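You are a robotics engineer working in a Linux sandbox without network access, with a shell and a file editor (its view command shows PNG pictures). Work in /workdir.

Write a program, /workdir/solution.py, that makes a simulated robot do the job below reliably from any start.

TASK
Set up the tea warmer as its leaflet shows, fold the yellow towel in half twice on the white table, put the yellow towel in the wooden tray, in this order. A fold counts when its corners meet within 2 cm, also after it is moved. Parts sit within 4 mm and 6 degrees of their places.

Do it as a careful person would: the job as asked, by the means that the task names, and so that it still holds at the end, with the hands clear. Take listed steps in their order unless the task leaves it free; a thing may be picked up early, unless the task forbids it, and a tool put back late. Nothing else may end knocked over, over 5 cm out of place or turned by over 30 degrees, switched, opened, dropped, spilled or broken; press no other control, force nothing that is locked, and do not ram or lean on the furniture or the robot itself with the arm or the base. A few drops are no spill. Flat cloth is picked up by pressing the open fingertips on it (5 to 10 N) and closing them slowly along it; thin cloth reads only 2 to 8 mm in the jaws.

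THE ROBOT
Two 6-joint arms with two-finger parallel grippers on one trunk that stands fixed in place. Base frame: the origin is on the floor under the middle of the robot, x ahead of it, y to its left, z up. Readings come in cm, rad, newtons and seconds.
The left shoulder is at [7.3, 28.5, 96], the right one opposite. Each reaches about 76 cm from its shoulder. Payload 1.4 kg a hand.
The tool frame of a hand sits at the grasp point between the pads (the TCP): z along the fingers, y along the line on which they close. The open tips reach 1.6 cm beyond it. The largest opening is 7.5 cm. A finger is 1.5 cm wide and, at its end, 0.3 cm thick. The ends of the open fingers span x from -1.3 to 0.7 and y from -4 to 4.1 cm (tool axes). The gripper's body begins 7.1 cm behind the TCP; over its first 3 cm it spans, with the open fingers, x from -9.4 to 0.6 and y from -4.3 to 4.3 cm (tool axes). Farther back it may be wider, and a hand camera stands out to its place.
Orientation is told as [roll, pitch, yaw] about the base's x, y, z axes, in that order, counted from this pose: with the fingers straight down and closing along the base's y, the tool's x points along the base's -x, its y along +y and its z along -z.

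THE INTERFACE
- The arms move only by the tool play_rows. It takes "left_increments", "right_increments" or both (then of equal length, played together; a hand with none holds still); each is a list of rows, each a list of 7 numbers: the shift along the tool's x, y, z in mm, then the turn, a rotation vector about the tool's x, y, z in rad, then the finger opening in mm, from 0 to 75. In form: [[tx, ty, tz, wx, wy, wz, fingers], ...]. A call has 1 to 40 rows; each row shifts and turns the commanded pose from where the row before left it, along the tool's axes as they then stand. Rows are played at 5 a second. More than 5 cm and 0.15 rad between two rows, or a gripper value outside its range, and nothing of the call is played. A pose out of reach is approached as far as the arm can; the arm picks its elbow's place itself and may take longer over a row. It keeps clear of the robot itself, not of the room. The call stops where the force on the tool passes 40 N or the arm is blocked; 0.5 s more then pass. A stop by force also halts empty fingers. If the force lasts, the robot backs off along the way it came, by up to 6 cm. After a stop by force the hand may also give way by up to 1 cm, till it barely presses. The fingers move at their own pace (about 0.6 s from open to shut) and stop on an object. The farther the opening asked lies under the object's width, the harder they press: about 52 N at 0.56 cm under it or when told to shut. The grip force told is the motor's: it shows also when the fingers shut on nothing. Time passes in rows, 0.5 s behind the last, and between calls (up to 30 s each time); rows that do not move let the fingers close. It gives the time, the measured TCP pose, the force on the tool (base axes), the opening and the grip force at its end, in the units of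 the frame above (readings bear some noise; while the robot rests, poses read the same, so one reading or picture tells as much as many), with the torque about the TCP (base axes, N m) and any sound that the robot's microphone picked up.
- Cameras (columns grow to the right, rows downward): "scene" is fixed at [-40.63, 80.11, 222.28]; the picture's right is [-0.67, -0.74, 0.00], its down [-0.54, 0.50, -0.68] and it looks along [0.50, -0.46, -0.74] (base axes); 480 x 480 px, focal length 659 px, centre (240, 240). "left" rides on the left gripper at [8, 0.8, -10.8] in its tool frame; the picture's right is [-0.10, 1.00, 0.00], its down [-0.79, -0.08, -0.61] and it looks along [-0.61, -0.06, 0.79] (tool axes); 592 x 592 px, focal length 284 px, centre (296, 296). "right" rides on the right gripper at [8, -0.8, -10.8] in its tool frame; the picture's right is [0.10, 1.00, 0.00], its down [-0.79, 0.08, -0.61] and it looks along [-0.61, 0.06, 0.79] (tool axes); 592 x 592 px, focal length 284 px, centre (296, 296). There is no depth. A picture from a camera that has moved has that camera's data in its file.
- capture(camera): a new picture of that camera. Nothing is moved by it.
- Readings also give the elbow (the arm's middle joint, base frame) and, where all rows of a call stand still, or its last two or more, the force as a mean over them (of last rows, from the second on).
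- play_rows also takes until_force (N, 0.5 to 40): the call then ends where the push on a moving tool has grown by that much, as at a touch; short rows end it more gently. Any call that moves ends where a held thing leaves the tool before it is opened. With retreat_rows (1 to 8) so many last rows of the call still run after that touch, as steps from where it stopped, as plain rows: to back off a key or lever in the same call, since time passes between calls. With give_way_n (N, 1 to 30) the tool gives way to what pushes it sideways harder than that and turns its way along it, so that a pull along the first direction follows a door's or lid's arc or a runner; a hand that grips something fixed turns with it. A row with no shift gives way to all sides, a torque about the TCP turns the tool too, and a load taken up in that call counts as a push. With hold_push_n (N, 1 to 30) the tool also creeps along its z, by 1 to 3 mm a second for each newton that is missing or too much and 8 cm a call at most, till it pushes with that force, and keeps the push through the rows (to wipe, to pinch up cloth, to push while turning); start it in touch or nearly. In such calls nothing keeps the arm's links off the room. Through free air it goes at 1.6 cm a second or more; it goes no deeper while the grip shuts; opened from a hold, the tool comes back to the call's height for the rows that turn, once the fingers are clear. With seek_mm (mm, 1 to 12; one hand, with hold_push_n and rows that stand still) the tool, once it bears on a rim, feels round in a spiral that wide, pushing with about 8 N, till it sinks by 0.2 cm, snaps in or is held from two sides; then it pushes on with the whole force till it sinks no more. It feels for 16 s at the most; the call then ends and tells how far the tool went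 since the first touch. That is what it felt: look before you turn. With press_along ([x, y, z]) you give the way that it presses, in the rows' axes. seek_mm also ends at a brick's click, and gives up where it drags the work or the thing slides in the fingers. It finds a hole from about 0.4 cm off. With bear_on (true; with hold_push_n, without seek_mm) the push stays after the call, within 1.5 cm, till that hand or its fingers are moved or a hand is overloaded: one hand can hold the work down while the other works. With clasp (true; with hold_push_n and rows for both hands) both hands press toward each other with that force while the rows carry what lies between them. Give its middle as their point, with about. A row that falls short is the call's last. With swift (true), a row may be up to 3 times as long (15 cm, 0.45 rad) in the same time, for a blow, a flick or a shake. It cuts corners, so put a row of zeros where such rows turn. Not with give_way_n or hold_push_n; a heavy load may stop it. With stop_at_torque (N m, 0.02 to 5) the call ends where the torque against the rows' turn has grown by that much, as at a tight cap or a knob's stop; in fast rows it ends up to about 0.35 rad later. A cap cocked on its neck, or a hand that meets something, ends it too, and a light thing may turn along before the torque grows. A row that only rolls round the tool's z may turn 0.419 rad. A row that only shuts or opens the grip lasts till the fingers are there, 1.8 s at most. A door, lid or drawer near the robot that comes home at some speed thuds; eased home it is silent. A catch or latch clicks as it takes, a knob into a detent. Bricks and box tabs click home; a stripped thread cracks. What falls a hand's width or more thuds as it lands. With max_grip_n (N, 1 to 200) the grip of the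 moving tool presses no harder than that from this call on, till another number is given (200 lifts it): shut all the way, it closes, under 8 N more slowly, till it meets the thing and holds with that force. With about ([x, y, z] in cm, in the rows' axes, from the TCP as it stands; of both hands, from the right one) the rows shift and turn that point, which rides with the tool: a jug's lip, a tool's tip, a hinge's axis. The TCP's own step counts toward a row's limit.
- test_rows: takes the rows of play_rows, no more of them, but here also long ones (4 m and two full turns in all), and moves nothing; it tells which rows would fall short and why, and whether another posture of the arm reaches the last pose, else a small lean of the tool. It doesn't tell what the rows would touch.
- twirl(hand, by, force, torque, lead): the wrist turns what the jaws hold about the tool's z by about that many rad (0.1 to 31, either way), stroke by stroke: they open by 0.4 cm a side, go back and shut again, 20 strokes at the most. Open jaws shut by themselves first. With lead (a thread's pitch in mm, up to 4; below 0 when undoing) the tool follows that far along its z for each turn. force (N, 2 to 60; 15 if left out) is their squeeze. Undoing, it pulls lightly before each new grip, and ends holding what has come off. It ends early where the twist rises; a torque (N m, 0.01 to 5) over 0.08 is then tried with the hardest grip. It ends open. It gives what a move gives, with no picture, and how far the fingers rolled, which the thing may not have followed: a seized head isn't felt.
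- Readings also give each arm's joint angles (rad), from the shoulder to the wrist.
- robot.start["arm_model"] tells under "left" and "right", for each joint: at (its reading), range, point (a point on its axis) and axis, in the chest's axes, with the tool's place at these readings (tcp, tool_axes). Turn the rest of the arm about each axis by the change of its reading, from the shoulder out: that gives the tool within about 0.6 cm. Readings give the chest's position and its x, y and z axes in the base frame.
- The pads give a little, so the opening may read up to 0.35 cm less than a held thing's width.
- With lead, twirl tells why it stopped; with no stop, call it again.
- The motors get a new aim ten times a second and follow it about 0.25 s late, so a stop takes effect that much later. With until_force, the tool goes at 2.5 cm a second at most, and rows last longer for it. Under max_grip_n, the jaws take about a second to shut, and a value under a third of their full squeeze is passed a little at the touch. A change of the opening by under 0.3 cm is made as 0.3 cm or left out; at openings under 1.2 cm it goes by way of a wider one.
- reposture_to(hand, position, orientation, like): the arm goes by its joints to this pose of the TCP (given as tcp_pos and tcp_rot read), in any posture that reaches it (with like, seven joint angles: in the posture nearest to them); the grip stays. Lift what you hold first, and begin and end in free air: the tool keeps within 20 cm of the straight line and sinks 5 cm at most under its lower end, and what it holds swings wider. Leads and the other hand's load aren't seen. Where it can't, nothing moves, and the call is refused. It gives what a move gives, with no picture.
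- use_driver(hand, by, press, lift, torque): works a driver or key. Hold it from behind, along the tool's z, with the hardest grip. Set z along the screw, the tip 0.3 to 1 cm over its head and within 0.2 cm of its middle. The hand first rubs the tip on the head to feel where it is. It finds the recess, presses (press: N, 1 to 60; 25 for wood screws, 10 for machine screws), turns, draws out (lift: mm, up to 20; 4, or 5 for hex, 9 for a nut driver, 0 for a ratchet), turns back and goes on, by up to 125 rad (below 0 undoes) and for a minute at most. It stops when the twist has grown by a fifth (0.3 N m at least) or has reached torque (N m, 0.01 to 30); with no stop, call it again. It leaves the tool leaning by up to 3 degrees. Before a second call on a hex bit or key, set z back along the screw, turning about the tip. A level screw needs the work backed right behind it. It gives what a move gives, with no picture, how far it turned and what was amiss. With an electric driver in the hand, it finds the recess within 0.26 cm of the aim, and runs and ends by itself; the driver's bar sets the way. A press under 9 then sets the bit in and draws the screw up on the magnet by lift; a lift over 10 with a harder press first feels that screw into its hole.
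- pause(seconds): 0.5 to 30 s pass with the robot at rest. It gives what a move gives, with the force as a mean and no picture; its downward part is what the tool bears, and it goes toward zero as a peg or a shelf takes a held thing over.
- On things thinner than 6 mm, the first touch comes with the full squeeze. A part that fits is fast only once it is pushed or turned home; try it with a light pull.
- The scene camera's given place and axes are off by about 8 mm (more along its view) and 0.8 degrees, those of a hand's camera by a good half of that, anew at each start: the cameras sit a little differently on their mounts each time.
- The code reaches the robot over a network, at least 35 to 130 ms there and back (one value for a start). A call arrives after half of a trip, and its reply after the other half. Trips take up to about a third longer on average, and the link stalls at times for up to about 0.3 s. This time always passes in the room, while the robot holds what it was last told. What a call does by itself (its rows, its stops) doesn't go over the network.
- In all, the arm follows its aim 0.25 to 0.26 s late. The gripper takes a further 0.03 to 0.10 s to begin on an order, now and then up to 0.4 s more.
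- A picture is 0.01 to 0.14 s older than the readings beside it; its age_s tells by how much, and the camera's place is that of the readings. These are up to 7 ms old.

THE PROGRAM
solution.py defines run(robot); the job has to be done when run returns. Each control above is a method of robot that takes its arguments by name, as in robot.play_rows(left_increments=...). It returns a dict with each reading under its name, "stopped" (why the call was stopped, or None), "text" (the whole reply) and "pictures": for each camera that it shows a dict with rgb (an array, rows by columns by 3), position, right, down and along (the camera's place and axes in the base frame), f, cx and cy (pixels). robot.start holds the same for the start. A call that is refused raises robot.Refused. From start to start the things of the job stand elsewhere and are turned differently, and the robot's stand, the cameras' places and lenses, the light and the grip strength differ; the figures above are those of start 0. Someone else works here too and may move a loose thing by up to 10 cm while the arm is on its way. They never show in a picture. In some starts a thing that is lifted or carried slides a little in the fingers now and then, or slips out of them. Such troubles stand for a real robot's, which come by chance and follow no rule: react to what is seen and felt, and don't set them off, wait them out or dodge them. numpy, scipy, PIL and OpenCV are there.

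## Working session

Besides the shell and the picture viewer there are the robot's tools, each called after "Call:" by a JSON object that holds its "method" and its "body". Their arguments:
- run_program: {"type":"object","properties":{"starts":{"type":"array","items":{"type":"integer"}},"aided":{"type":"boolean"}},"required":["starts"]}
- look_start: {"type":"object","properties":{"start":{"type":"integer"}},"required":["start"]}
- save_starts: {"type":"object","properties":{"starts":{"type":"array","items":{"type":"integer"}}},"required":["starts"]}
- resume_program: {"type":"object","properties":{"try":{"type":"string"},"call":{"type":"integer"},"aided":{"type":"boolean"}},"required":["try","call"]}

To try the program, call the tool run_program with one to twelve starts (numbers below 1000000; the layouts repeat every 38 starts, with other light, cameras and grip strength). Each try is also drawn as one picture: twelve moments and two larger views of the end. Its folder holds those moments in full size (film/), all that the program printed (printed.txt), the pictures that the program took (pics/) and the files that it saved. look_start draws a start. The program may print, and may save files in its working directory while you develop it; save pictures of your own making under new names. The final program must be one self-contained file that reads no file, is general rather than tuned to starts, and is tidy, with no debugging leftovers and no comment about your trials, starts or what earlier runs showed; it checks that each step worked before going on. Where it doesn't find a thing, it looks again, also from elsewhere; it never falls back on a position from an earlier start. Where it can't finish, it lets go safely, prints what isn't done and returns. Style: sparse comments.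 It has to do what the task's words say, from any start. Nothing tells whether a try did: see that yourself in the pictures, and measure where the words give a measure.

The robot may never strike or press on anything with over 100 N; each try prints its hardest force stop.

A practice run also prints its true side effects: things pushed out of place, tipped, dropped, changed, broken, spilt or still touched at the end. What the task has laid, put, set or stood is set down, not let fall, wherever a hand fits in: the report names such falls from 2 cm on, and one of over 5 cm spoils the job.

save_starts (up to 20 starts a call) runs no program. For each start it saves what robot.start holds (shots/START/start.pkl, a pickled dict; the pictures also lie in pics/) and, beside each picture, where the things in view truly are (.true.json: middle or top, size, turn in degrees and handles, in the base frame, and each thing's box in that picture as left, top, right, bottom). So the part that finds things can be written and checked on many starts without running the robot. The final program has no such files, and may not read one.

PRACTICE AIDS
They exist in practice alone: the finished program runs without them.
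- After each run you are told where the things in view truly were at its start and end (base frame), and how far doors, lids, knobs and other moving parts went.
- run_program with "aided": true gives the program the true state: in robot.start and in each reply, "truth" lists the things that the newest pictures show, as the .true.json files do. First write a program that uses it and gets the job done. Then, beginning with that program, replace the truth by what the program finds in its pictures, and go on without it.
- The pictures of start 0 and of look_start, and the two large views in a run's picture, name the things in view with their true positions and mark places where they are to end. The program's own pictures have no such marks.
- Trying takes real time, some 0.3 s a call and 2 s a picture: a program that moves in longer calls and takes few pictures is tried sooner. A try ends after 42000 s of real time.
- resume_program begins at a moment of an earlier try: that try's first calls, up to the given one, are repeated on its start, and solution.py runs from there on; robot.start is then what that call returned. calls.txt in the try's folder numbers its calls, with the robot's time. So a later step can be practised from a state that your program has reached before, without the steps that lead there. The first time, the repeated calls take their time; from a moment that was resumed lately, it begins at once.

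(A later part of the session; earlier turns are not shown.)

```bash
cd /workdir && wc -l src/*.py dev/*.py | tail -40 && cat src/g_towel.py
```

```text
    19 dev/g4.py
    19 dev/g5.py
    23 dev/g6.py
    24 dev/g7.py
    39 dev/lab.py
    34 dev/lib0.py
    65 dev/rec.py
    12 dev/t1.py
    28 dev/t2.py
    15 dev/t3.py
    23 dev/t4.py
    21 dev/x1.py
    48 dev/x10.py
    71 dev/x11.py
    40 dev/x12.py
    19 dev/x13.py
    19 dev/x14.py
    12 dev/x15.py
    17 dev/x16.py
    21 dev/x17.py
    13 dev/x18.py
    11 dev/x2.py
    21 dev/x3.py
    22 dev/x4.py
    19 dev/x5.py
    30 dev/x6.py
    14 dev/x7.py
     8 dev/x8.py
    44 dev/x9.py
    28 dev/x_simple.py
    26 dev/y1.py
    29 dev/y2.py
    31 dev/y3.py
    31 dev/y3l.py
    26 dev/y4.py
    16 dev/y5.py
    10 dev/y6.py
    19 dev/y7.py
    13 dev/y8.py
  3326 total


# ---------------------------------------------------------------- the towel

TOWEL_SEARCH_POSES = [(42, 28, 101, 0, 20), (44, 16, 98, -25, 25), (38, 2, 98, -30, 15), (38, 34, 96, 25, 15),
                      (48, 40, 98, 10, 30), (30, 20, 100, 0, 0)]
PRESS = 9
WIDE, NARROW = 4.8, 2.4  # the stroke of the jaws that pushes up a ridge
DROOP = ((1.2, 1.5, 1.8, 2.1, 2.5, 3.0, 4.0),  # for each length that juts over the rim: how far inside and how high it ends
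         (0.3, 0.9, 1.5, 1.9, 2.1, 2.2, 3.2),
         (4.0, 3.5, 2.9, 2.2, 1.5, 0.8, 0.6))


def tip_pose(tip, *angles):
    return aim(tip - aim(0, *angles)[:3, :3] @ FINGERTIP, *angles)


def sidelong(tip, yaw, lean, roll, opening=0.0):
    """Pose of a hand that is rolled toward its left, by the tip of the lower finger."""
    R = Rot.from_euler('yxz', [-lean, -roll, yaw], degrees=True).as_matrix() @ DOWNWARD
    return pose(tip - R @ (FINGERTIP + [0, opening and opening / 2 + 0.15, 0]), R)


def tip_of(arm):
    return apply(arm.pose, FINGERTIP)


def on_table(p, height=0.0):
    return np.r_[p[:2], TABLE + height]


def bearing_of(v):
    return np.degrees(np.arctan2(v[1], v[0]))


def leftward(v):
    return v[::-1] * [-1, 1]


def ordered(corners):
    return corners[[np.argmax(corners @ way) for way in ((-1, 1), (-1, -1), (1, -1), (1, 1))]]


class Sheet:
    """The towel as it was surveyed, and where it lies now."""

    def __init__(self, plan, corners, height):
        self.plan, self.height = plan, height
        self.origin = self.middle = corners.mean(0)
        self.outline, self.angle = corners - self.origin, 0.0

    def place(self, offsets):
        return self.middle + turned(offsets, self.angle)

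    def follow(self, plan):
        patch = grid(*np.ptp(self.outline, axis=0)[:, None] * [-0.5, 0.5] + [-4, 4], 0.7)
        middle, angle, likeness = self.plan.match(plan, self.origin, patch, self.middle, self.angle, BY_OUTLINE)
        log('RESULT located', middle.round(1), round(angle, 1), round(likeness, 2))
        if likeness > 0.75:
            self.middle, self.angle = middle, angle
        return likeness > 0.75

    def spot(self, plan, offset, guess, bearing):
        """Where the check pattern shows that point of the sheet to be."""
        patch = turned(grid((-3, 7), (-9, 9), 0.4), bearing)
        point, angle, likeness = self.plan.match(plan, self.origin + offset, patch, guess, self.angle, BY_PATTERN)
        log('   match', point - guess, round(angle - self.angle, 1), round(likeness, 2))
        return point


class Towel:
    def __init__(self, worker):
        self.worker, self.world, self.tray = worker, worker.world, worker.things['tray']
        self.left, self.right = worker.arms
        self.corners = self.sheet = None
        self.brink = MAP_ORIGIN[0]  # nearer than this, cloth may hang over the table's edge
        self.roll = {arm: 0.0 for arm in worker.arms}

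    # -- seeing

    def plan(self, arm, view, height):
        hiding = [thing for thing in self.world.known() if thing.colour != 'white']
        plan = Plan(view, self.world.rendering(view, arm, hiding)[1] == 0, TABLE + height, self.brink)
        debug_plan(self, plan)
        return plan

    def see(self, arm, height=0.15):
        view = self.worker.look(arm)
        if arm is self.left and (self.tray.pose is None or self.tray in view.lost and view.sizes[self.tray] > 60):
            self.world.find(view, arm, self.tray, (25, 0), (78, 68))
        return self.plan(arm, view, height)

    def find(self):
        arm, largest_area = self.left, 0
        for distance, yaw in ((42, -45), (34, -20)):
            self.worker.travel(arm, self.worker.viewpoint(arm, self.worker.things['warmer'].pose[:3, 3] + 7 * UP, distance, yaw))
            self.worker.look(arm)
        for count, (x, y, z, yaw, lean) in enumerate(TOWEL_SEARCH_POSES):
            if count >= 4 and self.tray.pose is not None and self.corners is not None:
                return
            self.worker.travel(arm, aim((x, y, z), yaw, lean))
            plan = self.see(arm)
            arm.opening = 0.0
            if plan.cloth.sum() > max(largest_area, 3000):
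                self.corners, largest_area = plan.box(), plan.cloth.sum()
        if self.tray.pose is None or self.corners is None:
            raise Failed('cannot find the ' + ('tray' if self.tray.pose is None else 'towel'))

    def survey(self, height=0.15, tries=3):
        """Measures the towel's outline from above."""
        arm = self.left
        arm.opening = 0.0
        for yaw in (0, -20, 20)[:tries]:
            self.worker.travel(arm, self.worker.overview(arm, np.insert(self.corners, 2, TABLE, axis=1), yaw))
            plan = self.see(arm, height)
            if plan.cloth.sum() < 3000:
                self.find()
                continue
            self.corners = plan.box()
            corners = [plan.corner(self.corners, i) for i in range(4)]
            if all(corner is not None for corner in corners):
                self.corners = np.array(corners)
                debug_corners(self, 'survey')
                return plan
        debug_corners(self, 'rough')
        return plan

    def locate(self, arm):
        sheet, arm.opening = self.sheet, 0.0
        for distance, yaw in ((32, -45), (38, -20), (38, -70)):
            self.worker.travel(arm, self.worker.viewpoint(arm, on_table(sheet.middle + [2, 0]), distance, yaw * arm.sign))
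            if sheet.follow(self.see(arm, sheet.height)):
                return
        raise Failed('lost sight of the towel')

    # -- handling

    def lean_for(self, arm, point, yaw, least=0):
        """The least lean with which the fingertips get there."""
        leans = np.arange(least, 41, 4)
        room = arm.room([tip_pose(on_table(point, 1), yaw, lean) for lean in leans])
        return leans[np.argmax(np.r_[room[:-1], 1] > 0.08)]

    def hand_at(self, arm, point, height, yaw, least=0):
        return arm.within_reach([tip_pose(on_table(point, height), yaw, self.lean_for(arm, point, yaw, least))], FINGERTIP)[0]

    def press(self, arm, at, force=PRESS):
        worker, options = self.worker, dict(hold_push_n=force, press_along=(-at[2, :3]).tolist())
        worker.move(arm, raised(at, 2.2), 2.5)
        worker.settle(arm, raised(at, 0.9), 0.15, 0.4, 3)
        worker.jaws(arm, *[arm.opening] * 10, **options)
        slopes = [arm.pose[2, 1]]
        for _ in range(2):  # the push rolls the soft wrist, and one fingertip would not bear
            slope = arm.pose[2, 1] - np.radians(self.roll[arm])
            if abs(slope) > 0.004:
                level = nudged(arm.reading @ pose(FINGERTIP), np.r_[0, 0, 0, np.cross(UP, arm.pose[:3, 1]) * slope]) @ pose(-FINGERTIP)
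                worker.play({arm: rows_between(arm.reading, [level] * 2, [arm.opening] * 2, [2, 3])}, **options)
                slopes.append(arm.pose[2, 1])
        log('   press', arm.side, self.worker.robot.n, (tip_of(arm) - apply(at, FINGERTIP)).round(1), 'slope', np.degrees(slopes).round(1), arm.force[2])

    def ease(self, arms, height=0.2):
        """The arms are soft: this takes the push off till the fingertips are just clear."""
        clear = {arm: arm.pose[2, 3] + height for arm in arms}
        for _ in range(10):
            low = [arm for arm in arms if arm.pose[2, 3] < clear[arm]]
            if not low:
                return
            self.worker.follow({arm: [raised(arm.pose, max(0.35, arm.force[2] / 4 - 1))] for arm in low}, 1.0)

    def slide_jaws(self, arms, opening, pace=3, drift=np.zeros(3)):
        """Sets the jaws slowly, while the hand shifts by the drift for each cm that they close."""
        for _ in range(3):
            count, rows = max(int(pace * max(abs(arm.width - opening) for arm in arms)), 1), {}
            for arm in arms:
                arm.opening, widths = opening, np.r_[np.linspace(arm.width, opening, count + 1), [opening] * 3]
                steps = np.outer(-np.diff(widths), drift @ arm.pose[:3, :3])
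                rows[arm] = (10 * np.c_[steps, 0 * steps, widths[1:]]).tolist()
            if not self.worker.play(rows, max_grip_n=200):
                return

    def carry(self, paths, speed):
        stopped = self.worker.follow({arm: arm.within_reach(path, FINGERTIP) for arm, path in paths.items()}, speed)
        for arm in paths:
            debug_picture(self, arm)
        debug_hang(self, list(paths), stopped)

    def slide(self, arm, goal, angle, near=2.0, straight=7.0):
        """Slides and turns the towel on the table under the fingertips."""
        worker, sheet = self.worker, self.sheet
        for _ in range(6):
            if norm(goal - sheet.middle) < near and abs(angle - sheet.angle) < straight:
                return
            shift, swing = goal - sheet.middle, np.clip(1.1 * (angle - sheet.angle), -60, 60)
            point, arm.opening = sheet.middle + shift * (0.8 if abs(swing) < 10 else 0), 7.0
            yaw = arm.bearing(point) - swing / 2
            lean = max(self.lean_for(arm, point, yaw), self.lean_for(arm, point + shift, yaw + swing))
            start = self.hand_at(arm, point, sheet.height, yaw, lean)
            worker.travel(arm, raised(start, 4))
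            self.press(arm, start, 4 + abs(swing) / 16)
            tip, move = arm.pose @ pose(FINGERTIP), np.r_[shift * 1.1, 0, 0, 0, np.radians(swing)]
            worker.follow({arm: arm.within_reach([nudged(tip, move * s) @ pose(-FINGERTIP) for s in (0.25, 0.5, 0.75, 1)], FINGERTIP)}, 1.0)
            debug_picture(self, arm)
            worker.lift(arm, 6)
            sheet.middle, sheet.angle = sheet.middle + shift, sheet.angle + swing * 0.72
            self.locate(arm)
            result(self, 'slid %d' % swing)

    def lay(self, grips, way, length, end, floors, trail=1.2, stretch=0.0, tilt=35):
        """Trails the hanging cloth down that way, so that the hands' middle ends at that place."""
        axis, starts = np.cross(UP, np.r_[way, 0]), {arm: T @ pose(FINGERTIP) for arm, T in grips.items()}
        here = np.mean([T[:2, 3] for T in starts.values()], axis=0)

        def hand(arm, share, height):
            shift = end - way * trail * length * (1 - share) - here + stretch * unit(starts[arm][:2, 3] - here)
            return nudged(starts[arm], np.r_[shift, height + floors[arm] * share, axis * np.radians(tilt * share)]) @ pose(-FINGERTIP)

        self.carry({arm: [shifted(hand(arm, 0, length + 5.5), np.r_[-3 * way, 0])] for arm in grips}, 1.8)
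        angles = np.radians((0, 20, 40, 55, 70, 90))
        self.carry({arm: [hand(arm, np.sin(a), 1.0 + (length - 0.5) * np.cos(a)) for a in angles] for arm in grips}, 1.0)

    def let_go(self, arms, forward, sweep=2.5, opening=3.0):
        """Opens the fingers and brushes the ridge over as they leave."""
        self.slide_jaws(arms, opening, 1)
        steps = np.c_[np.outer((sweep - 1, sweep, sweep + 1), forward), (0.3, 1.3, 5.0)]
        self.carry({arm: [shifted(arm.pose, step) for step in steps] for arm in arms}, 1.0)

    def press_on(self, arm, offset, bearing, bias):
        """Presses the open fingertips on either side of a point of the sheet."""
        sheet, arm.opening = self.sheet, WIDE
        self.worker.travel(arm, self.hand_at(arm, sheet.place(offset), 9, bearing + sheet.angle))
        plan = self.see(arm, sheet.height)
        sheet.follow(plan)
        point = sheet.spot(plan, offset, sheet.place(offset), bearing)
        self.worker.move(arm, self.hand_at(arm, point, 3, bearing + sheet.angle))
        point = sheet.spot(self.glance(arm)[0], offset, point, bearing)
        self.press(arm, self.hand_at(arm, point + bias, sheet.height, bearing + sheet.angle))
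        return point

    def glance(self, arm):
        return self.plan(arm, self.worker.picture(arm), self.sheet.height), tip_of(arm)[:2]

    def lopsided(self, arm, before, point):
        """How much more cloth has come in since an earlier glance under the finger along the tool's y than under the other."""
        plan, tip = self.glance(arm)
        amounts = []
        for outward in np.outer((1, -1), unit(arm.pose[:2, 1])):
            place = before.match(plan, point, turned(grid((3.5, 10), (-4, 4), 0.3), bearing_of(outward)), tip, 0, BY_PATTERN)[0]
            amounts.append((tip - place) @ outward)
        log('RESULT fed', arm.side, round(self.roll[arm], 1), np.array(amounts))
        return amounts[0] - amounts[1]

    def seat(self, arm, offset, bearing):
        """Presses on the sheet, till the place is right and a short stroke of the jaws shows that both fingertips bear."""
        gain, last, bias = 1.0, 0.0, np.zeros(2)
        for _ in range(8):
            point = self.press_on(arm, offset, bearing, bias)
            plan, tip = self.glance(arm)
            miss = self.sheet.spot(plan, offset, point, bearing) - tip
            log('RESULT miss', arm.side, miss, bias)
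            if abs(miss @ arm.pose[:2, 1]) > 0.45:
                bias = np.clip(bias + 0.7 * miss, -1, 1)
            else:
                self.slide_jaws([arm], WIDE - 0.9)
                slip = np.clip(self.lopsided(arm, plan, tip) / 0.9, -1, 1)
                if abs(slip) < 0.4:
                    return plan, tip
                self.slide_jaws([arm], WIDE)
                gain *= 0.6 if slip * last < 0 else 1
                self.roll[arm], last = self.roll[arm] + gain * slip, slip
            self.worker.lift(arm, 6)
        raise Failed('cannot get a hold on the towel')

    def gather(self, offsets, bearing):
        """Pushes up a ridge between two points of the sheet, and grips it at both."""
        arms = list(offsets)
        for _ in range(3):
            before = {arm: self.seat(arm, offsets[arm], bearing - 90 * arm.sign) for arm in arms}
            self.slide_jaws(arms, NARROW)
            slips = {arm: self.lopsided(arm, *before[arm]) for arm in arms}
            if max(map(abs, slips.values())) < 0.7:
                self.ease(arms, 0.7)
                self.slide_jaws(arms, 0.0)
                log('RESULT held', [arm.width for arm in arms])
                return
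            self.slide_jaws(arms, WIDE)
            for arm in arms:
                self.roll[arm] += 0.3 * slips[arm]
                self.worker.lift(arm, 6)
        raise Failed('cannot gather the towel')

    def rim(self, x):
        """The point of the inner edge of the tray's right wall at that x, and the way into the tray."""
        inward = heading(wrap(yaw_of(self.tray.pose), 180) + 90)[:2]
        point = self.tray.pose[:2, 3] - 9.9 * inward
        return point - leftward(inward) * (x - point[0]) / inward[1], inward

    def first_fold(self, inset=2.0, jut=2.6, askew=12):
        """Both hands gather a ridge across the middle, lift it and lay the hanging towel down toward the robot."""
        worker, arms = self.worker, self.worker.arms
        sheet = self.sheet = Sheet(self.survey(), self.corners, 0.15)
        self.brink, C = self.corners[:2, 0].min() - 4, sheet.outline
        side, half = (C[0] + C[3]) / 2, norm(C[3] + C[2] - C[1] - C[0]) / 4
        skew = -0.2 * leftward(unit(side))  # the towel is not quite square: this shares the misfit between length and width
        offsets, bearing = {arm: arm.sign * (side - inset * unit(side) + skew) for arm in arms}, bearing_of(side) - 90 - askew
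        point, inward = self.rim(sheet.middle[0])
        aside = np.clip(((point - sheet.middle) @ inward - norm(side) - 1.2) / 2, 0, 1)  # away from the dish
        for pull in np.arange(0, 9.5, 0.5):
            goal = sheet.middle + [-pull, aside]
            poses = [self.hand_at(arm, goal + offsets[arm], z, bearing - 90 * arm.sign) for arm in arms for z in (0, 5)]
            if self.world.clearance(poses, 5.0).min() > 1.3 and min(-T[2, 2] for T in poses) > 0.88:
                break
        self.slide(self.left, goal, 0)
        self.gather(offsets, bearing)
        crease = max(self.brink + 5, self.tray.pose[0, 3] - 16)
        point, left = self.rim(crease + half / 2)
        forward, tips = -leftward(left), [tip_of(arm) for arm in arms]
        end = point + left * (jut - norm(side)) - forward * (half / 2 - 2)
        square = upright(np.mean(tips, axis=0), bearing_of(left) - bearing_of(tips[0] - tips[1])) @ pose(-np.mean(tips, axis=0))
        grips = {arm: square @ arm.pose for arm in arms}
        self.carry({arm: [raised(arm.pose, z) for z in (0.6 * half, half + 3)] for arm in arms}, 1.8)
        self.lay(grips, -forward, half - 2, end, {self.left: 2.5, self.right: 0}, stretch=0.4)
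        self.let_go(arms, -forward, 1.5, 2.0)
        self.corners = end + np.array([(0, 1), (0, -1), (1, -1), (1, 1)]) * [half, norm(side)] @ np.array([forward, left]) - 2 * forward
        worker.park(self.right)

    def strip(self):
        """The once folded towel's corners, taken from the part that lies flat."""
        plan = self.survey(0.4, 1)
        point, inward = self.rim(self.corners[:, 0].mean())
        plan.cloth &= (map_points(np.moveaxis(np.indices(MAP_SHAPE), 0, -1)) - point) @ inward < -9
        C = plan.box()
        left = unit(C[0] + C[3] - C[1] - C[2])
        C[[0, 3]] += np.outer((point - C[[0, 3]]) @ inward / (left @ inward), left)
        log('   strip', C.ravel().round(1), truth_of(self)[0][:, :2].ravel())
        return C

    def jut(self, x):
        """How much of the lower layer juts over the tray's rim at that x, as seen from inside the tray."""
        view = self.worker.look(self.left, self.tray)
        (point, inward), along, lengths = self.rim(x), np.arange(-5, 5, 0.1), np.arange(1.2, 4, 0.05)
        inside, height = (np.interp(lengths, DROOP[0], values) for values in DROOP[1:])
        places = np.r_[point, TABLE] - along[:, None, None] * np.r_[leftward(inward), 0] + np.c_[np.outer(inside, inward), height]
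        r, g, b = cv2.split(cv2.remap(view.image, (view.project(places)[0] - 0.5).astype(np.float32), None, cv2.INTER_LINEAR))
        cloth = r - g - 0.55 * ((r + g) / 2 - b) < 0.025 * (r + g + b)
        im = view.rgb.copy()
        for q, c in zip(view.project(places)[0][::10, ::4].reshape(-1, 2), cloth[::10, ::4].ravel()): cv2.circle(im, (int(q[0]), int(q[1])), 1, (0, 0, 255) if c else (255, 0, 0), -1)
        cv2.imwrite('plan_%03d.jpg' % self.worker.robot.n, im[:330, 150:480, ::-1])
        juts = 1.2 + 0.05 * cloth.sum(1)
        log('RESULT jut', self.worker.robot.n, np.round([np.median(juts[abs(along - a) < 0.8]) for a in (-4, -2, 0, 2, 4)], 2), 'true', truth_of(self)[0][[0, 3], 0] - x, (truth_of(self)[0][[0, 3], :2] - point) @ inward, truth_of(self)[0][[0, 3], 2] - 74, 'cam', ((view.pose[:2, 3] - point) @ inward).round(1), (view.pose[2, 3] - 74).round(1))
        return np.median(juts[abs(along) < 1.5])

    def draw_back(self, x, distance):
        """Draws the towel that far off the rim, by its other end."""
        worker, arm = self.worker, self.left
        point, inward = self.rim(x + 1)
        arm.opening, at = 0.0, self.hand_at(arm, point - 26 * inward, 0.4, bearing_of(inward) - 90, 12)
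        worker.travel(arm, raised(at, 4))
        self.press(arm, at, 4)
        before = arm.pose
        goal = shifted(arm.pose, np.r_[-inward * (distance + 0.3), 0])
        for _ in range(3):
            if gap(goal, arm.pose)[:2] @ inward > 0.1:
                worker.move(arm, goal, 0.5)
        log('RESULT drawn', round(distance, 2), (arm.pose - before)[:3, 3])
        worker.lift(arm, 6)

    def scoop(self, x, lean, roll=55, opening=3.6, stop=0.1, best=1.85, low=1.3):
        """Slips one finger under the end that lies on the tray's rim, and grips both layers."""
        worker, arm = self.worker, self.left

        def hand(u, z):
            point, inward = self.rim(x)
            return sidelong(on_table(point + u * inward, z), bearing_of(inward) - 90, lean, roll, opening)

        def mark(tag):
            debug_picture(self, arm); point, inward = self.rim(x); tip = apply(arm.pose, FINGERTIP + [0, arm.width / 2 + .15, 0]); T = truth_of(self)[0]
            log('RESULT  ', worker.robot.n, tag, 'tip', np.round([(tip[:2] - point) @ inward, tip[2] - 74], 2), 'c0', np.round([(T[0, :2] - point) @ inward, T[0, 2] - 74], 1), 'c3', np.round([(T[3, :2] - point) @ inward, T[3, 2] - 74], 1), arm.width, worker.robot.truth['wooden tray']['centre'][1])

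        for spare in (3, 2, 1, 0):
            arm.opening = opening
            worker.travel(arm, hand(6, 4))
            excess = self.jut(x) - best
            if excess < 0.2 or not spare:
                break
            self.draw_back(x, min(excess, 1.2))  # a longer end droops, and the finger would only push it away
        worker.move(arm, hand(3.2, 2.8))
        worker.settle(arm, hand(3.2, low), 0.2, 0.2)
        mark('start')
        worker.move(arm, hand(stop, low), 0.5)
        mark('in')
        worker.move(arm, hand(stop, 2.8), 0.5)
        mark('up')
        self.slide_jaws([arm], 0.0, 2)
        mark('shut')

    def overhang(self, arm, forward, hold, guess):
        """How far beyond the fingertips the held flap will end, by its stripes right under the camera."""
        sheet, (plan, tip) = self.sheet, (self.see(arm, 1.3), tip_of(arm)[:2])
        C, back = sheet.outline, (tip - apply(arm.pose, arm.mount[:3, 3])[:2]) @ forward
        left = unit(C[0] + C[3])
        point, angle = C[0] + hold * unit(C[3] - C[0]) - (back + guess) * left, bearing_of(forward) - bearing_of(left)
        place, turn_, likeness = sheet.plan.match(plan, sheet.origin + point, grid((-2, 5), (-3.5, 3.5), 0.25), tip - back * forward, angle, BY_PATTERN)
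        beyond = (place + turned(C[0] - point, angle) - tip) @ forward
        log('RESULT overhang', round(guess, 1), round(beyond, 2), (place - tip + back * forward).round(2), round(turn_ - angle), round(likeness, 2), 'back', round(back, 1))
        return beyond if likeness > 0.4 else guess

    def second_fold(self, hold=7.8, h=9, lag=45, flap=3.3, land=1.5, sweep=4.5, aside=-1.3, stroke=1.6, stroke2=2.3, **k):
        """The left hand takes the end off the rim and carries it over to the other end."""
        worker, arm, C = self.worker, self.left, self.strip()
        forward, across = unit(C[1] + C[2] - C[0] - C[3]), unit(C[1] - C[2])
        yaw, lean, rolls = bearing_of(forward) + 90, 20, np.arange(15, 32, 4)
        room = arm.room([sidelong(on_table(C[2] + hold * across - 3 * forward, 3), yaw, lean, roll) for roll in rolls])
        roll = rolls[np.argmax(np.r_[room[:-1], 1] > 0.15)]

        def hand(point, ahead, z, roll=lag):
            return sidelong(on_table(point + ahead * forward, z), yaw, lean, roll)

        self.scoop(C[3, 0] - hold - 0.2, lean, **k)
        start = tip_of(arm)[:2]
        self.carry({arm: [hand(start, *step) for step in ((0, 6), (2, h - 1), (6, h), (16, h - 1))]}, 1.5)
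        seen = self.see(arm, 0.4).corner(C, 2, 6.0)
        log('RESULT far corner', roll, C[2] - truth_of(self)[0][2, :2], seen is not None and seen - truth_of(self)[0][2, :2])
        end = (C[2] if seen is None else seen) + (hold + aside) * across
        self.carry({arm: [hand(end, -flap - 5, 4.5), hand(end, -flap - 1.8, 2.3)]}, 1.0)
        flap = self.overhang(arm, forward, hold + aside, flap)
        goal = end - forward * (flap - 0.1)
        self.carry({arm: [hand(goal, -0.2, 2.3)]}, 0.5)
        self.carry({arm: [hand(goal, 0, 2.1, roll), hand(goal, 0, land, roll)]}, 1.0)
        tip = tip_of(arm)
        self.let_go([arm], forward, sweep)
        log('RESULT landed', (tip - on_table(goal)).round(1), (truth_of(self)[0] - tip)[:, :2].ravel().round(1))
        result(self, 'released')
        arm.opening, edge = 0.0, end - (hold + aside - 2) * across
        self.carry({arm: [hand(edge, ahead, z, 32) for ahead, z in ((-1, 7), (-8, 6), (-7, stroke + 0.3), (0.5, stroke), (1.5, 6))]}, 1.2)
        result(self, 'stroked')
        edge = edge + across * (norm(C[1] - C[2]) - 6)
        self.carry({arm: [hand(edge, ahead, z, 32) for ahead, z in ((-10, 6), (-10, stroke2 + 0.8), (-6, stroke2 + 0.1), (0, stroke2), (1.5, 6))]}, 1.2)
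        C[[0, 3]] = (C[[0, 3]] + C[[1, 2]]) / 2
        self.corners = C

    def turn_round(self, push=3):
        """Turns the folded towel's first crease toward the tray: drawn by that side, the layers stay together."""
        plan = self.survey(0.8, 1)
        sheet = self.sheet = Sheet(plan, self.corners, 0.8)
        C, (point, inward) = self.corners, self.rim(sheet.middle[0])
        arm = min(self.worker.arms, key=lambda arm: norm(sheet.middle - arm.points[0, :2]) - 2 * arm.sign)
        log('RESULT turning', arm.side, sheet.middle, C.ravel().round(1))
        if arm is self.right:
            self.worker.park(self.left)
        goal = sheet.middle + [np.clip(self.tray.pose[0, 3] - sheet.middle[0], -push, push), 0]
        self.slide(arm, goal, wrap(bearing_of(inward) - bearing_of(C[0] + C[1] - C[2] - C[3])), 5, 12)
        self.corners = ordered(sheet.place(sheet.outline))
        if arm is self.right:
            self.worker.park(arm)

    def take(self, inside, roll, opening=3.6):
        """Slips one finger along the table under the folded towel's left side, and grips all its layers."""
        worker, arm, C = self.worker, self.left, self.corners
        out, point = unit(C[0] + C[3] - C[1] - C[2]), (C[0] + C[3]) / 2
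        arm.opening, yaw = 0.0, bearing_of(out) - 90
        worker.travel(arm, worker.viewpoint(arm, on_table(point - 2 * out), 22, yaw - 90))
        beyond = self.see(arm, 0.8).edge(point, out)
        if beyond is None:
            return False
        point, arm.opening = point + out * beyond, opening

        def hand(ahead, z):
            return arm.within_reach([sidelong(on_table(point + out * ahead, z), yaw, 15, roll, opening)], FINGERTIP)[0]

        worker.travel(arm, hand(2, 5))
        worker.move(arm, hand(1.2, 2))
        worker.settle(arm, hand(1.2, 0.6), 0.2, 0.3, 2)
        push, T = dict(hold_push_n=2, press_along=(-arm.pose[2, :3]).tolist()), arm.pose
        worker.jaws(arm, *[opening] * 6, **push)
        log('RESULT touched', round(beyond, 1), (arm.pose - T)[:3, 3], arm.force)
        worker.move(arm, shifted(arm.pose, np.r_[-out * (1.2 + inside), 0]), 0.5, **push)
        log('RESULT under', (arm.pose - T)[:3, 3], arm.force)
        debug_picture(self, arm)
        self.ease([arm])
        self.slide_jaws([arm], 0.0, 2)
        log('RESULT taken', arm.width); result(self, 'taken')
        if arm.width > 0.15:
            return True
        worker.jaws(arm, opening, opening)
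        worker.move(arm, hand(2, 5))
        return False

    def into_tray(self, roll=58, inside=1.2, high=5.5, final=15.5):
        """Draws the folded towel over the rim."""
        arm, lean = self.left, 15
        for deeper in (0, 0.5, 1.0):
            if self.take(inside + deeper, roll):
                break
            self.survey(0.8)
        else:
            raise Failed('cannot get a hold on the folded towel')
        middle = self.tray.pose[0, 3]
        rim, inward = self.rim(np.clip(tip_of(arm)[0], middle - 1, middle + 1))

        def over(u, z, roll):
            return sidelong(on_table(rim + u * inward, z), bearing_of(inward) - 90, lean, roll)

        self.carry({arm: [raised(arm.pose, 1), over(-7, 3, roll), over(-2, high, roll), over(8, high, roll)]}, 1.2)
        result(self, 'on rim')
        self.carry({arm: [over(final + 0.8, high - 0.5, roll)]}, 1.2)
        result(self, 'inside')
        self.carry({arm: [over(final + 0.2, 3, 25), over(final, 1.8, 20)]}, 1.0)
        self.slide_jaws([arm], 1.6, 1)
        self.carry({arm: [shifted(arm.pose, np.r_[inward * u, z]) for u, z in ((1, 1.5), (3.5, 3.5), (5, 8))]}, 1.0)
        log('RESULT tail', ((truth_of(self)[0][:, :2] - rim) @ inward).round(1), truth_of(self)[0][:, 2] - 74)
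        self.corners = self.tray.pose[:2, 3] + turned(np.array([(-9, 8), (-9, -8), (9, -8), (9, 8)]), bearing_of(inward) - 90)
```

```bash
cd /workdir && cat src/a_core.py src/d_motion.py
```

```text
"""Sets up the tea warmer, folds the towel twice and lays it in the tray. Lengths are in cm."""
from collections import namedtuple
from itertools import product

import cv2
import numpy as np
from scipy import ndimage
from scipy.interpolate import CubicSpline
from scipy.spatial import ConvexHull, cKDTree
from scipy.spatial.transform import Rotation as Rot

TABLE = 74.0  # the world frame is tied to the table top; the hand cameras find how far off the arms read it
UP = np.array([0.0, 0.0, 1.0])
DOWNWARD = np.diag([-1.0, 1.0, -1.0])
norm = np.linalg.norm


class Failed(Exception):
    pass


class Slipped(Exception):
    pass


class Moved(Exception):
    pass


# ---------------------------------------------------------------- poses

def pose(p, R=np.eye(3)):
    T = np.eye(4)
    T[:3, :3], T[:3, 3] = R, p
    return T


def turn(v):
    return Rot.from_rotvec(v).as_matrix()


def turn_of(R):
    return Rot.from_matrix(R).as_rotvec()


def apply(T, X):
    return np.asarray(X, float) @ T[:3, :3].T + T[:3, 3]


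def inv(T):
    return pose(-T[:3, :3].T @ T[:3, 3], T[:3, :3].T)


def nudged(T, e):
    """T shifted by e[:3] and turned about its own origin by e[3:], in base axes."""
    return pose(T[:3, 3] + e[:3], turn(e[3:]) @ T[:3, :3])


def shifted(T, d):
    return pose(T[:3, 3] + d, T[:3, :3])


def gap(A, B):
    """The nudge that takes A to B."""
    return np.r_[B[:3, 3] - A[:3, 3], turn_of(B[:3, :3] @ A[:3, :3].T)]


def raised(T, dz):
    return shifted(T, UP * dz)


def between(A, B, step=2.5):
    g = gap(A, B)
    n = int(max(norm(g[:3]) / step, norm(g[3:]) / 0.2)) + 1
    return [nudged(A, g * (i + 1) / n) for i in range(n)]


def aim(p, yaw=0.0, lean=0.0, roll=0.0):
    """Tool pose in degrees; lean tips the fingers away from the hand's camera."""
    return pose(p, Rot.from_euler('xyz', [roll, -lean, yaw], degrees=True).as_matrix() @ DOWNWARD)


def yaw_of(T):
    return np.degrees(np.arctan2(T[1, 0], T[0, 0]))


def hand_yaw(T):
    return np.degrees(np.arctan2(-T[0, 1], T[1, 1]))


def tilt_of(T):
    return np.degrees(np.arccos(min(1.0, T[2, 2])))


def wrap(angle, period=360.0):
    return (angle + period / 2) % period - period / 2


def heading(yaw):
    return np.array([np.cos(np.radians(yaw)), np.sin(np.radians(yaw)), 0.0])


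def unit(v):
    return v / np.maximum(norm(v, axis=-1, keepdims=True), 1e-9)


# ---------------------------------------------------------------- arms

class Arm:
    """Kinematics of one arm, and a linear model of how far the tool lies from its reading."""

    MASSES = (1.0, 0.8, 0.4, 0.75)
    # Spread of: joint offsets, joint sag per N m, base tilt, tool offset, base shift, and what is left over at a posture.
    SPREAD = np.r_[np.radians([0.5, 1.2, 1.2, 4.5, 2.5, 3.5, 0.01, 0.1, 0.2, 0.6, 0.8, 0.1, 0.3, 0.4]),
                   [0.15] * 3, np.radians([0.7, 0.5, 0.3]), 0.25, 0.25, 0.35, [0.1] * 3, np.radians([0.25] * 3)]

    def __init__(self, start, side):
        model = start['arm_model'][side]
        self.side = side
        self.sign = 1.0 if side == 'left' else -1.0
        self.joints = [j for j, (low, high) in enumerate(model['range']) if high > low]
        chest = pose(start['chest position'], np.array(start['chest axes']).T)
        self.at = np.array(model['at'])[self.joints]
        self.low, self.high = np.array(model['range'])[self.joints].T
        self.axes = unit(np.array(model['axis'])[self.joints]) @ chest[:3, :3].T
        self.points = apply(chest, np.array(model['point'])[self.joints])
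        self.tool = chest @ pose(model['tcp'], turn(turn_of(np.array(model['tool_axes']).T)))
        self.opening, self.held, self.thing = 7.5, None, None
        self.load, self.load_at = 0.0, np.zeros(3)
        self.errors = np.zeros(len(self.SPREAD))
        self.mount = self.white = None
        self.zero = np.zeros((6, len(self.SPREAD)))  # the arm reads its place best with the hand hanging ahead of the shoulder
        self.zero[:3, :14] = self.sensitivity(self.inverse([aim((38, 30 * self.sign, 88))])[0][0])[:3, :14]
        self.read(start)

    def read(self, reply):
        side = self.side
        self.q = np.array(reply[side + '_joint angles'])[self.joints]
        self.reading = pose(reply[side + '_tcp_pos'], Rot.from_euler('xyz', reply[side + '_tcp_rot']).as_matrix() @ DOWNWARD)
        self.force = np.array(reply[side + '_force'])
        self.width = reply[side + '_width']
        self.error_terms = self.sensitivity(self.q)

    @property
    def pose(self):
        return nudged(self.reading, self.error_terms @ self.errors)

    def persistence(self, q):
        """The share of the leftover error at the present posture that also holds at q."""
        return np.exp(-norm(q - self.q) / 0.5 - 0.02)

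    def commands(self, poses):
        """The readings at which the tool truly has these poses."""
        postures = self.inverse([nudged(T, -self.error_terms @ self.errors) for T in poses])[0]
        return [nudged(T, -self.sensitivity(q) @ np.r_[self.errors[:-6], self.errors[-6:] * self.persistence(q)])
                for T, q in zip(poses, postures)]

    def room(self, poses):
        return self.inverse([nudged(T, -self.error_terms @ self.errors) for T in poses])[1]

    def body_room(self, poses):
        """How far the camera and the hand's corners stay from the robot's own platform and shoulders."""
        marks = [(8, 0.8 * self.sign, -10.8), (0.6, 5, -8), (0.6, -5, -8)]
        X = abs(np.array([apply(nudged(T, -self.error_terms @ self.errors), marks) for T in poses]))
        platform = norm(np.maximum(X - [14.8, 44, 82.8], 0), axis=2)
        shoulder = norm(X[..., :2] - [6, 30], axis=2) - 4.4
        return (np.minimum(platform, shoulder) - [4.3, 2.7, 2.7]).min(1)

    def bearing(self, p):
        x, y = p[:2] - self.points[0, :2]
        return np.degrees(np.arctan2(y, x))

    def within_reach(self, poses, pivot=np.zeros(3)):
        """The poses, leant outward or inward as far as the arm needs."""
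        poses = list(poses)
        for _ in range(10):
            leans = np.where(self.body_room(poses) < 0.3, -0.06, 0.08 * (self.room(poses) < 0.04))
            if not leans.any():
                break
            axes = [heading(self.bearing(T[:3, 3]) * (lean > 0) - 90) * lean for T, lean in zip(poses, leans)]
            poses = [nudged(T @ pose(pivot), np.r_[0, 0, 0, axis]) @ pose(-pivot) for T, axis in zip(poses, axes)]
        return poses

    def forward(self, q):
        n = len(q)
        R, t = np.tile(np.eye(3), (n, 1, 1)), np.zeros((n, 3))
        axes, points = np.zeros((n, 6, 3)), np.zeros((n, 6, 3))
        for j, (a, p) in enumerate(zip(self.axes, self.points)):
            axes[:, j], points[:, j] = R @ a, R @ p + t
            R = R @ turn(np.outer(q[:, j] - self.at[j], a))
            t = points[:, j] - R @ p
        tcp = R @ self.tool[:3, 3] + t
        jacobian = np.concatenate([np.cross(axes, tcp[:, None] - points), axes], 2).transpose(0, 2, 1)
        return tcp, R @ self.tool[:3, :3], jacobian, axes, points

    def inverse(self, poses):
        """Joint angles for the poses, and the room (rad) left to the limits; negative when out of reach."""
        T = np.array(poses)
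        offset = T[:, :2, 3] - self.points[0, :2]
        q = np.tile([0.0, 0.5, 1.4, 0.9, 1.57, 0.0], (len(T), 1))
        q[:, 0] = np.arctan2(offset[:, 1], offset[:, 0]) * self.axes[0, 2]
        weight = np.repeat([0.1, 1.0], 3)
        for _ in range(22):
            tcp, R, J = self.forward(q)[:3]
            e = np.c_[T[:, :3, 3] - tcp, turn_of(T[:, :3, :3] @ R.transpose(0, 2, 1))] * weight
            J = J * weight[:, None]
            Jt = J.transpose(0, 2, 1)
            step = np.linalg.solve(Jt @ J + 0.003 * np.eye(6), Jt @ e[..., None])[..., 0]
            step /= np.maximum(1.0, abs(step).max(1, keepdims=True) / 0.4)
            q = np.clip(q + step, self.low - [0, 0, -0.1, 0.5, 0, 1.2], self.high + [0, 0, 0, 0.5, 0, 1.2])
        room = np.minimum(q - self.low - [0, 0, 0.2, 0, 0.3, 0], self.high - q - [0, 0, 0, 0, 0.3, 0]).min(1)
        return q, np.where(norm(e, axis=1) < 0.01, room, -1.0)

    def sensitivity(self, q):
        """Nudge of the true tool pose per unit of each error term."""
        tcp, R, J, axes, points = (v[0] for v in self.forward(q[None]))
        weights = zip(self.MASSES + (self.load,), (*points[2:5], points[5] + 4 * R[:, 2], tcp + R @ self.load_at), (2, 3, 4, 6, 6))
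        torque = sum(m * 0.098 * (axes * np.cross(UP, x - points)).sum(1) * (np.arange(6) < k) for m, x, k in weights)
        tilts = np.c_[np.cross(np.eye(3)[:2], tcp - points[0]), np.eye(3)[:2]].T
        return np.c_[J, J * torque, tilts, np.kron(np.eye(2), R), np.eye(6)[:, :3], np.eye(6)] - self.zero


def rows_between(start, stops, openings, counts):
    rows = []
    for stop, opening, n in zip(stops, openings, counts):
        R, step = start[:3, :3], gap(start, stop) / n
        for _ in range(n):
            rows.append([*map(float, R.T @ step[:3] * 10), *map(float, R.T @ step[3:]), float(opening * 10)])
            R = turn(step[3:]) @ R
        start = stop
    return rows


# ---------------------------------------------------------------- moving and looking

class Worker:
    def __init__(self, robot):
        self.robot = robot
        self.left, self.right = self.arms = [Arm(robot.start, side) for side in ('left', 'right')]
        self.world = World(self.arms)
        self.things = self.world.things

    def play(self, rows, **options):
        reply = self.robot.play_rows(**{arm.side + '_increments': r for arm, r in rows.items()}, **options)
        for arm in self.arms:
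            before = arm.q
            arm.read(reply)
            if arm in rows:
                self.world.arm_moved(arm, before)
        stopped = reply['stopped'] or ('short' if len(rows) > 1 and 'out of reach' in reply['text'] else None)
        if any(arm.held and (arm.width < 0.7 * arm.held or 'left the tool' in (stopped or '')) for arm in self.arms):
            raise Slipped
        return stopped

    def follow(self, paths, speed=4.0, **options):
        """Moves each arm through its list of poses, all in step. Gives the reason if the move was stopped."""
        paths = {arm: arm.commands(path) for arm, path in paths.items()}
        lengths = [[max(norm(g[:3]) / speed, norm(g[3:]) / min(0.12, 0.05 * speed)) for g in map(gap, [arm.reading] + path, path)]
                   for arm, path in paths.items()]
        counts = np.max(lengths, axis=0).astype(int) + 1
        rows = {arm: rows_between(arm.reading, path, [arm.opening] * len(path), counts) for arm, path in paths.items()}
        for first in range(0, counts.sum(), 40):
            stopped = self.play({arm: r[first:first + 40] for arm, r in rows.items()}, **options)
            if stopped:
                return stopped
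        return None

    def reaches(self, arm, T):
        rows = rows_between(arm.reading, arm.commands([raised(T, 3), raised(T, -0.3)]), [arm.opening] * 2, [1, 1])
        return 'row 2' not in self.robot.test_rows(**{arm.side + '_increments': rows})['text']

    def move(self, arm, T, speed=2.0, **options):
        return self.follow({arm: [T]}, speed, **options)

    def settle(self, arm, T, across=0.15, height=0.15, tries=4):
        """Trims the tool onto T. The last stretch always leads down, so that the joints' friction acts the same way."""
        for _ in range(tries):
            miss = gap(arm.pose, T)
            if norm(miss[:2]) < across and abs(miss[2]) < height and norm(miss[3:]) < 0.015:
                return
            bob = miss[2] > -0.5 and (miss[2] > height or norm(miss[:2]) > 0.25)
            self.follow({arm: [raised(T, 0.9), T] if bob else [T]}, 0.6)

    def lift(self, arm, height, speed=1.5):
        self.move(arm, arm.within_reach([raised(arm.pose, height)])[0], speed)

    def jaws(self, arm, *openings, **options):
        arm.opening, arm.held, arm.thing = openings[-1], None, None
        return self.play({arm: [[0, 0, 0, 0, 0, 0, float(10 * w)] for w in openings]}, **options)

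    def travel(self, arm, T):
        """Goes up, across and down to T, no higher than needed to pass the parts."""
        start, opening, held = arm.pose, max(arm.opening, arm.width), arm.thing
        for height in max(start[2, 3], T[2, 3]) + np.arange(0, 24, 1.5):
            over = [raised(start, height - start[2, 3]), raised(T, height - T[2, 3])]
            across = arm.within_reach(over[:1] + between(*over))
            if self.world.clearance(across, opening, held=held).min() > (2.4 if arm.load else 1.7):
                break
        path = across[:1] * 2 + across[2:-1:2] + across[-1:] * 2 + [T]
        stopped = self.follow({arm: path}, 2.5 if held else 4.9)
        log('   travel', arm.side, T[:3, 3], round(hand_yaw(T)), 'height', round(height, 1), 'miss', gap(arm.pose, T)[:3])
        return stopped

    def picture(self, arm):
        view = View(self.robot.capture(camera=arm.side)['pictures'][arm.side], arm.white)
        arm.white = view.white
        if arm.mount is None:
            mount, quality = camera_mount(view, arm.reading, arm.width)
            log('   mount', arm.side, mount[:3, 3], quality)
            arm.mount = mount
        view.pose = arm.pose @ arm.mount
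        return view

    def look(self, arm, *watched):
        """Fits all known parts in a new picture. Watched parts may have shifted a little."""
        world, view = self.world, self.picture(arm)
        for thing in watched:
            world.loosen(thing, 0.12)
        before = world.snapshot()
        met = world.fit(view, arm, world.known(), rough=True)
        view.edges_before = view.edges
        view.sizes = {thing: len(E) for thing, E in view.edges.items()}
        view.lost = [thing for thing in met if met[thing] < (0.6 if thing in watched else 0.45)]
        if view.lost:
            world.restore(before)
            for thing in sorted(view.lost, key=view.sizes.get, reverse=True):
                if view.sizes[thing] < 20:
                    break
                world.loosen(thing, 0.8)
                share = world.fit(view, arm, world.trusted(view, thing), True).get(thing, 0)
                log('     wide', thing.name, round(met[thing], 2), round(share, 2))
                if share > 0.65:
                    view.lost.remove(thing)
                    found = thing.pose
                world.restore(before)
                if thing not in view.lost:
                    thing.pose = found
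                    world.loosen(thing, 0.8)
                    before = world.snapshot()
            view.lost = [thing for thing in view.lost if met[thing] < 0.45]
            met = world.fit(view, arm, world.trusted(view))
        view.met = met
        debug_look(self, arm, view)
        return view

    def easiest(self, arm, poses, cost):
        cost = np.array(cost) + 1000 * (arm.room(poses) < 0.05) + 500 * (arm.body_room(poses) < 0.8)
        order = np.argsort(cost)[:30]
        cost[order] += 300 * (self.world.clearance([poses[i] for i in order], 7.5) < 1.5)
        return poses[order[cost[order].argmin()]]

    def viewpoint(self, arm, target, distance=24.0, yaw=0.0):
        """A pose from which the hand's camera sees the target clear of the fingers."""
        ahead = apply(arm.mount, distance * unit(np.array([0.0, -0.5, 1.0])))
        choices = [(y, lean) for y in range(-75, 76, 15) for lean in range(-10, 46, 5)]
        poses = [aim(target - aim(0, y, lean)[:3, :3] @ ahead, y, lean) for y, lean in choices]
        return self.easiest(arm, poses, [abs(y - yaw) / 4 + abs(lean - 5) for y, lean in choices])

    def overview(self, arm, points, yaw=0.0):
        """A pose from which the hand's camera sees all the points clear of the shut fingers, closely and steeply."""
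        poses, cost = [], []
        for y, lean, distance, row in product(range(-60, 31, 15), range(0, 41, 10), range(22, 50, 4), (-0.5, -0.4, -0.3)):
            R = aim(0, y, lean)[:3, :3]
            T = pose(points.mean(0) - R @ apply(arm.mount, distance * unit(np.array([0.0, row, 1.0]))), R)
            X = apply(inv(T @ arm.mount), points)
            u, v = X[:, :2].T / X[:, 2]
            if T[2, 3] > TABLE + 8 and abs(u).max() < 0.9 and v.min() > -0.92 and (v - 0.6 * abs(u)).max() < -0.17:
                poses.append(T)
                cost.append(abs(y - yaw) / 4 + abs(lean - 10) / 4 + distance / 2)
        return self.easiest(arm, poses, cost)

    def park(self, arm):
        self.travel(arm, aim((27, arm.sign * 40, 99), 0, 10))
```

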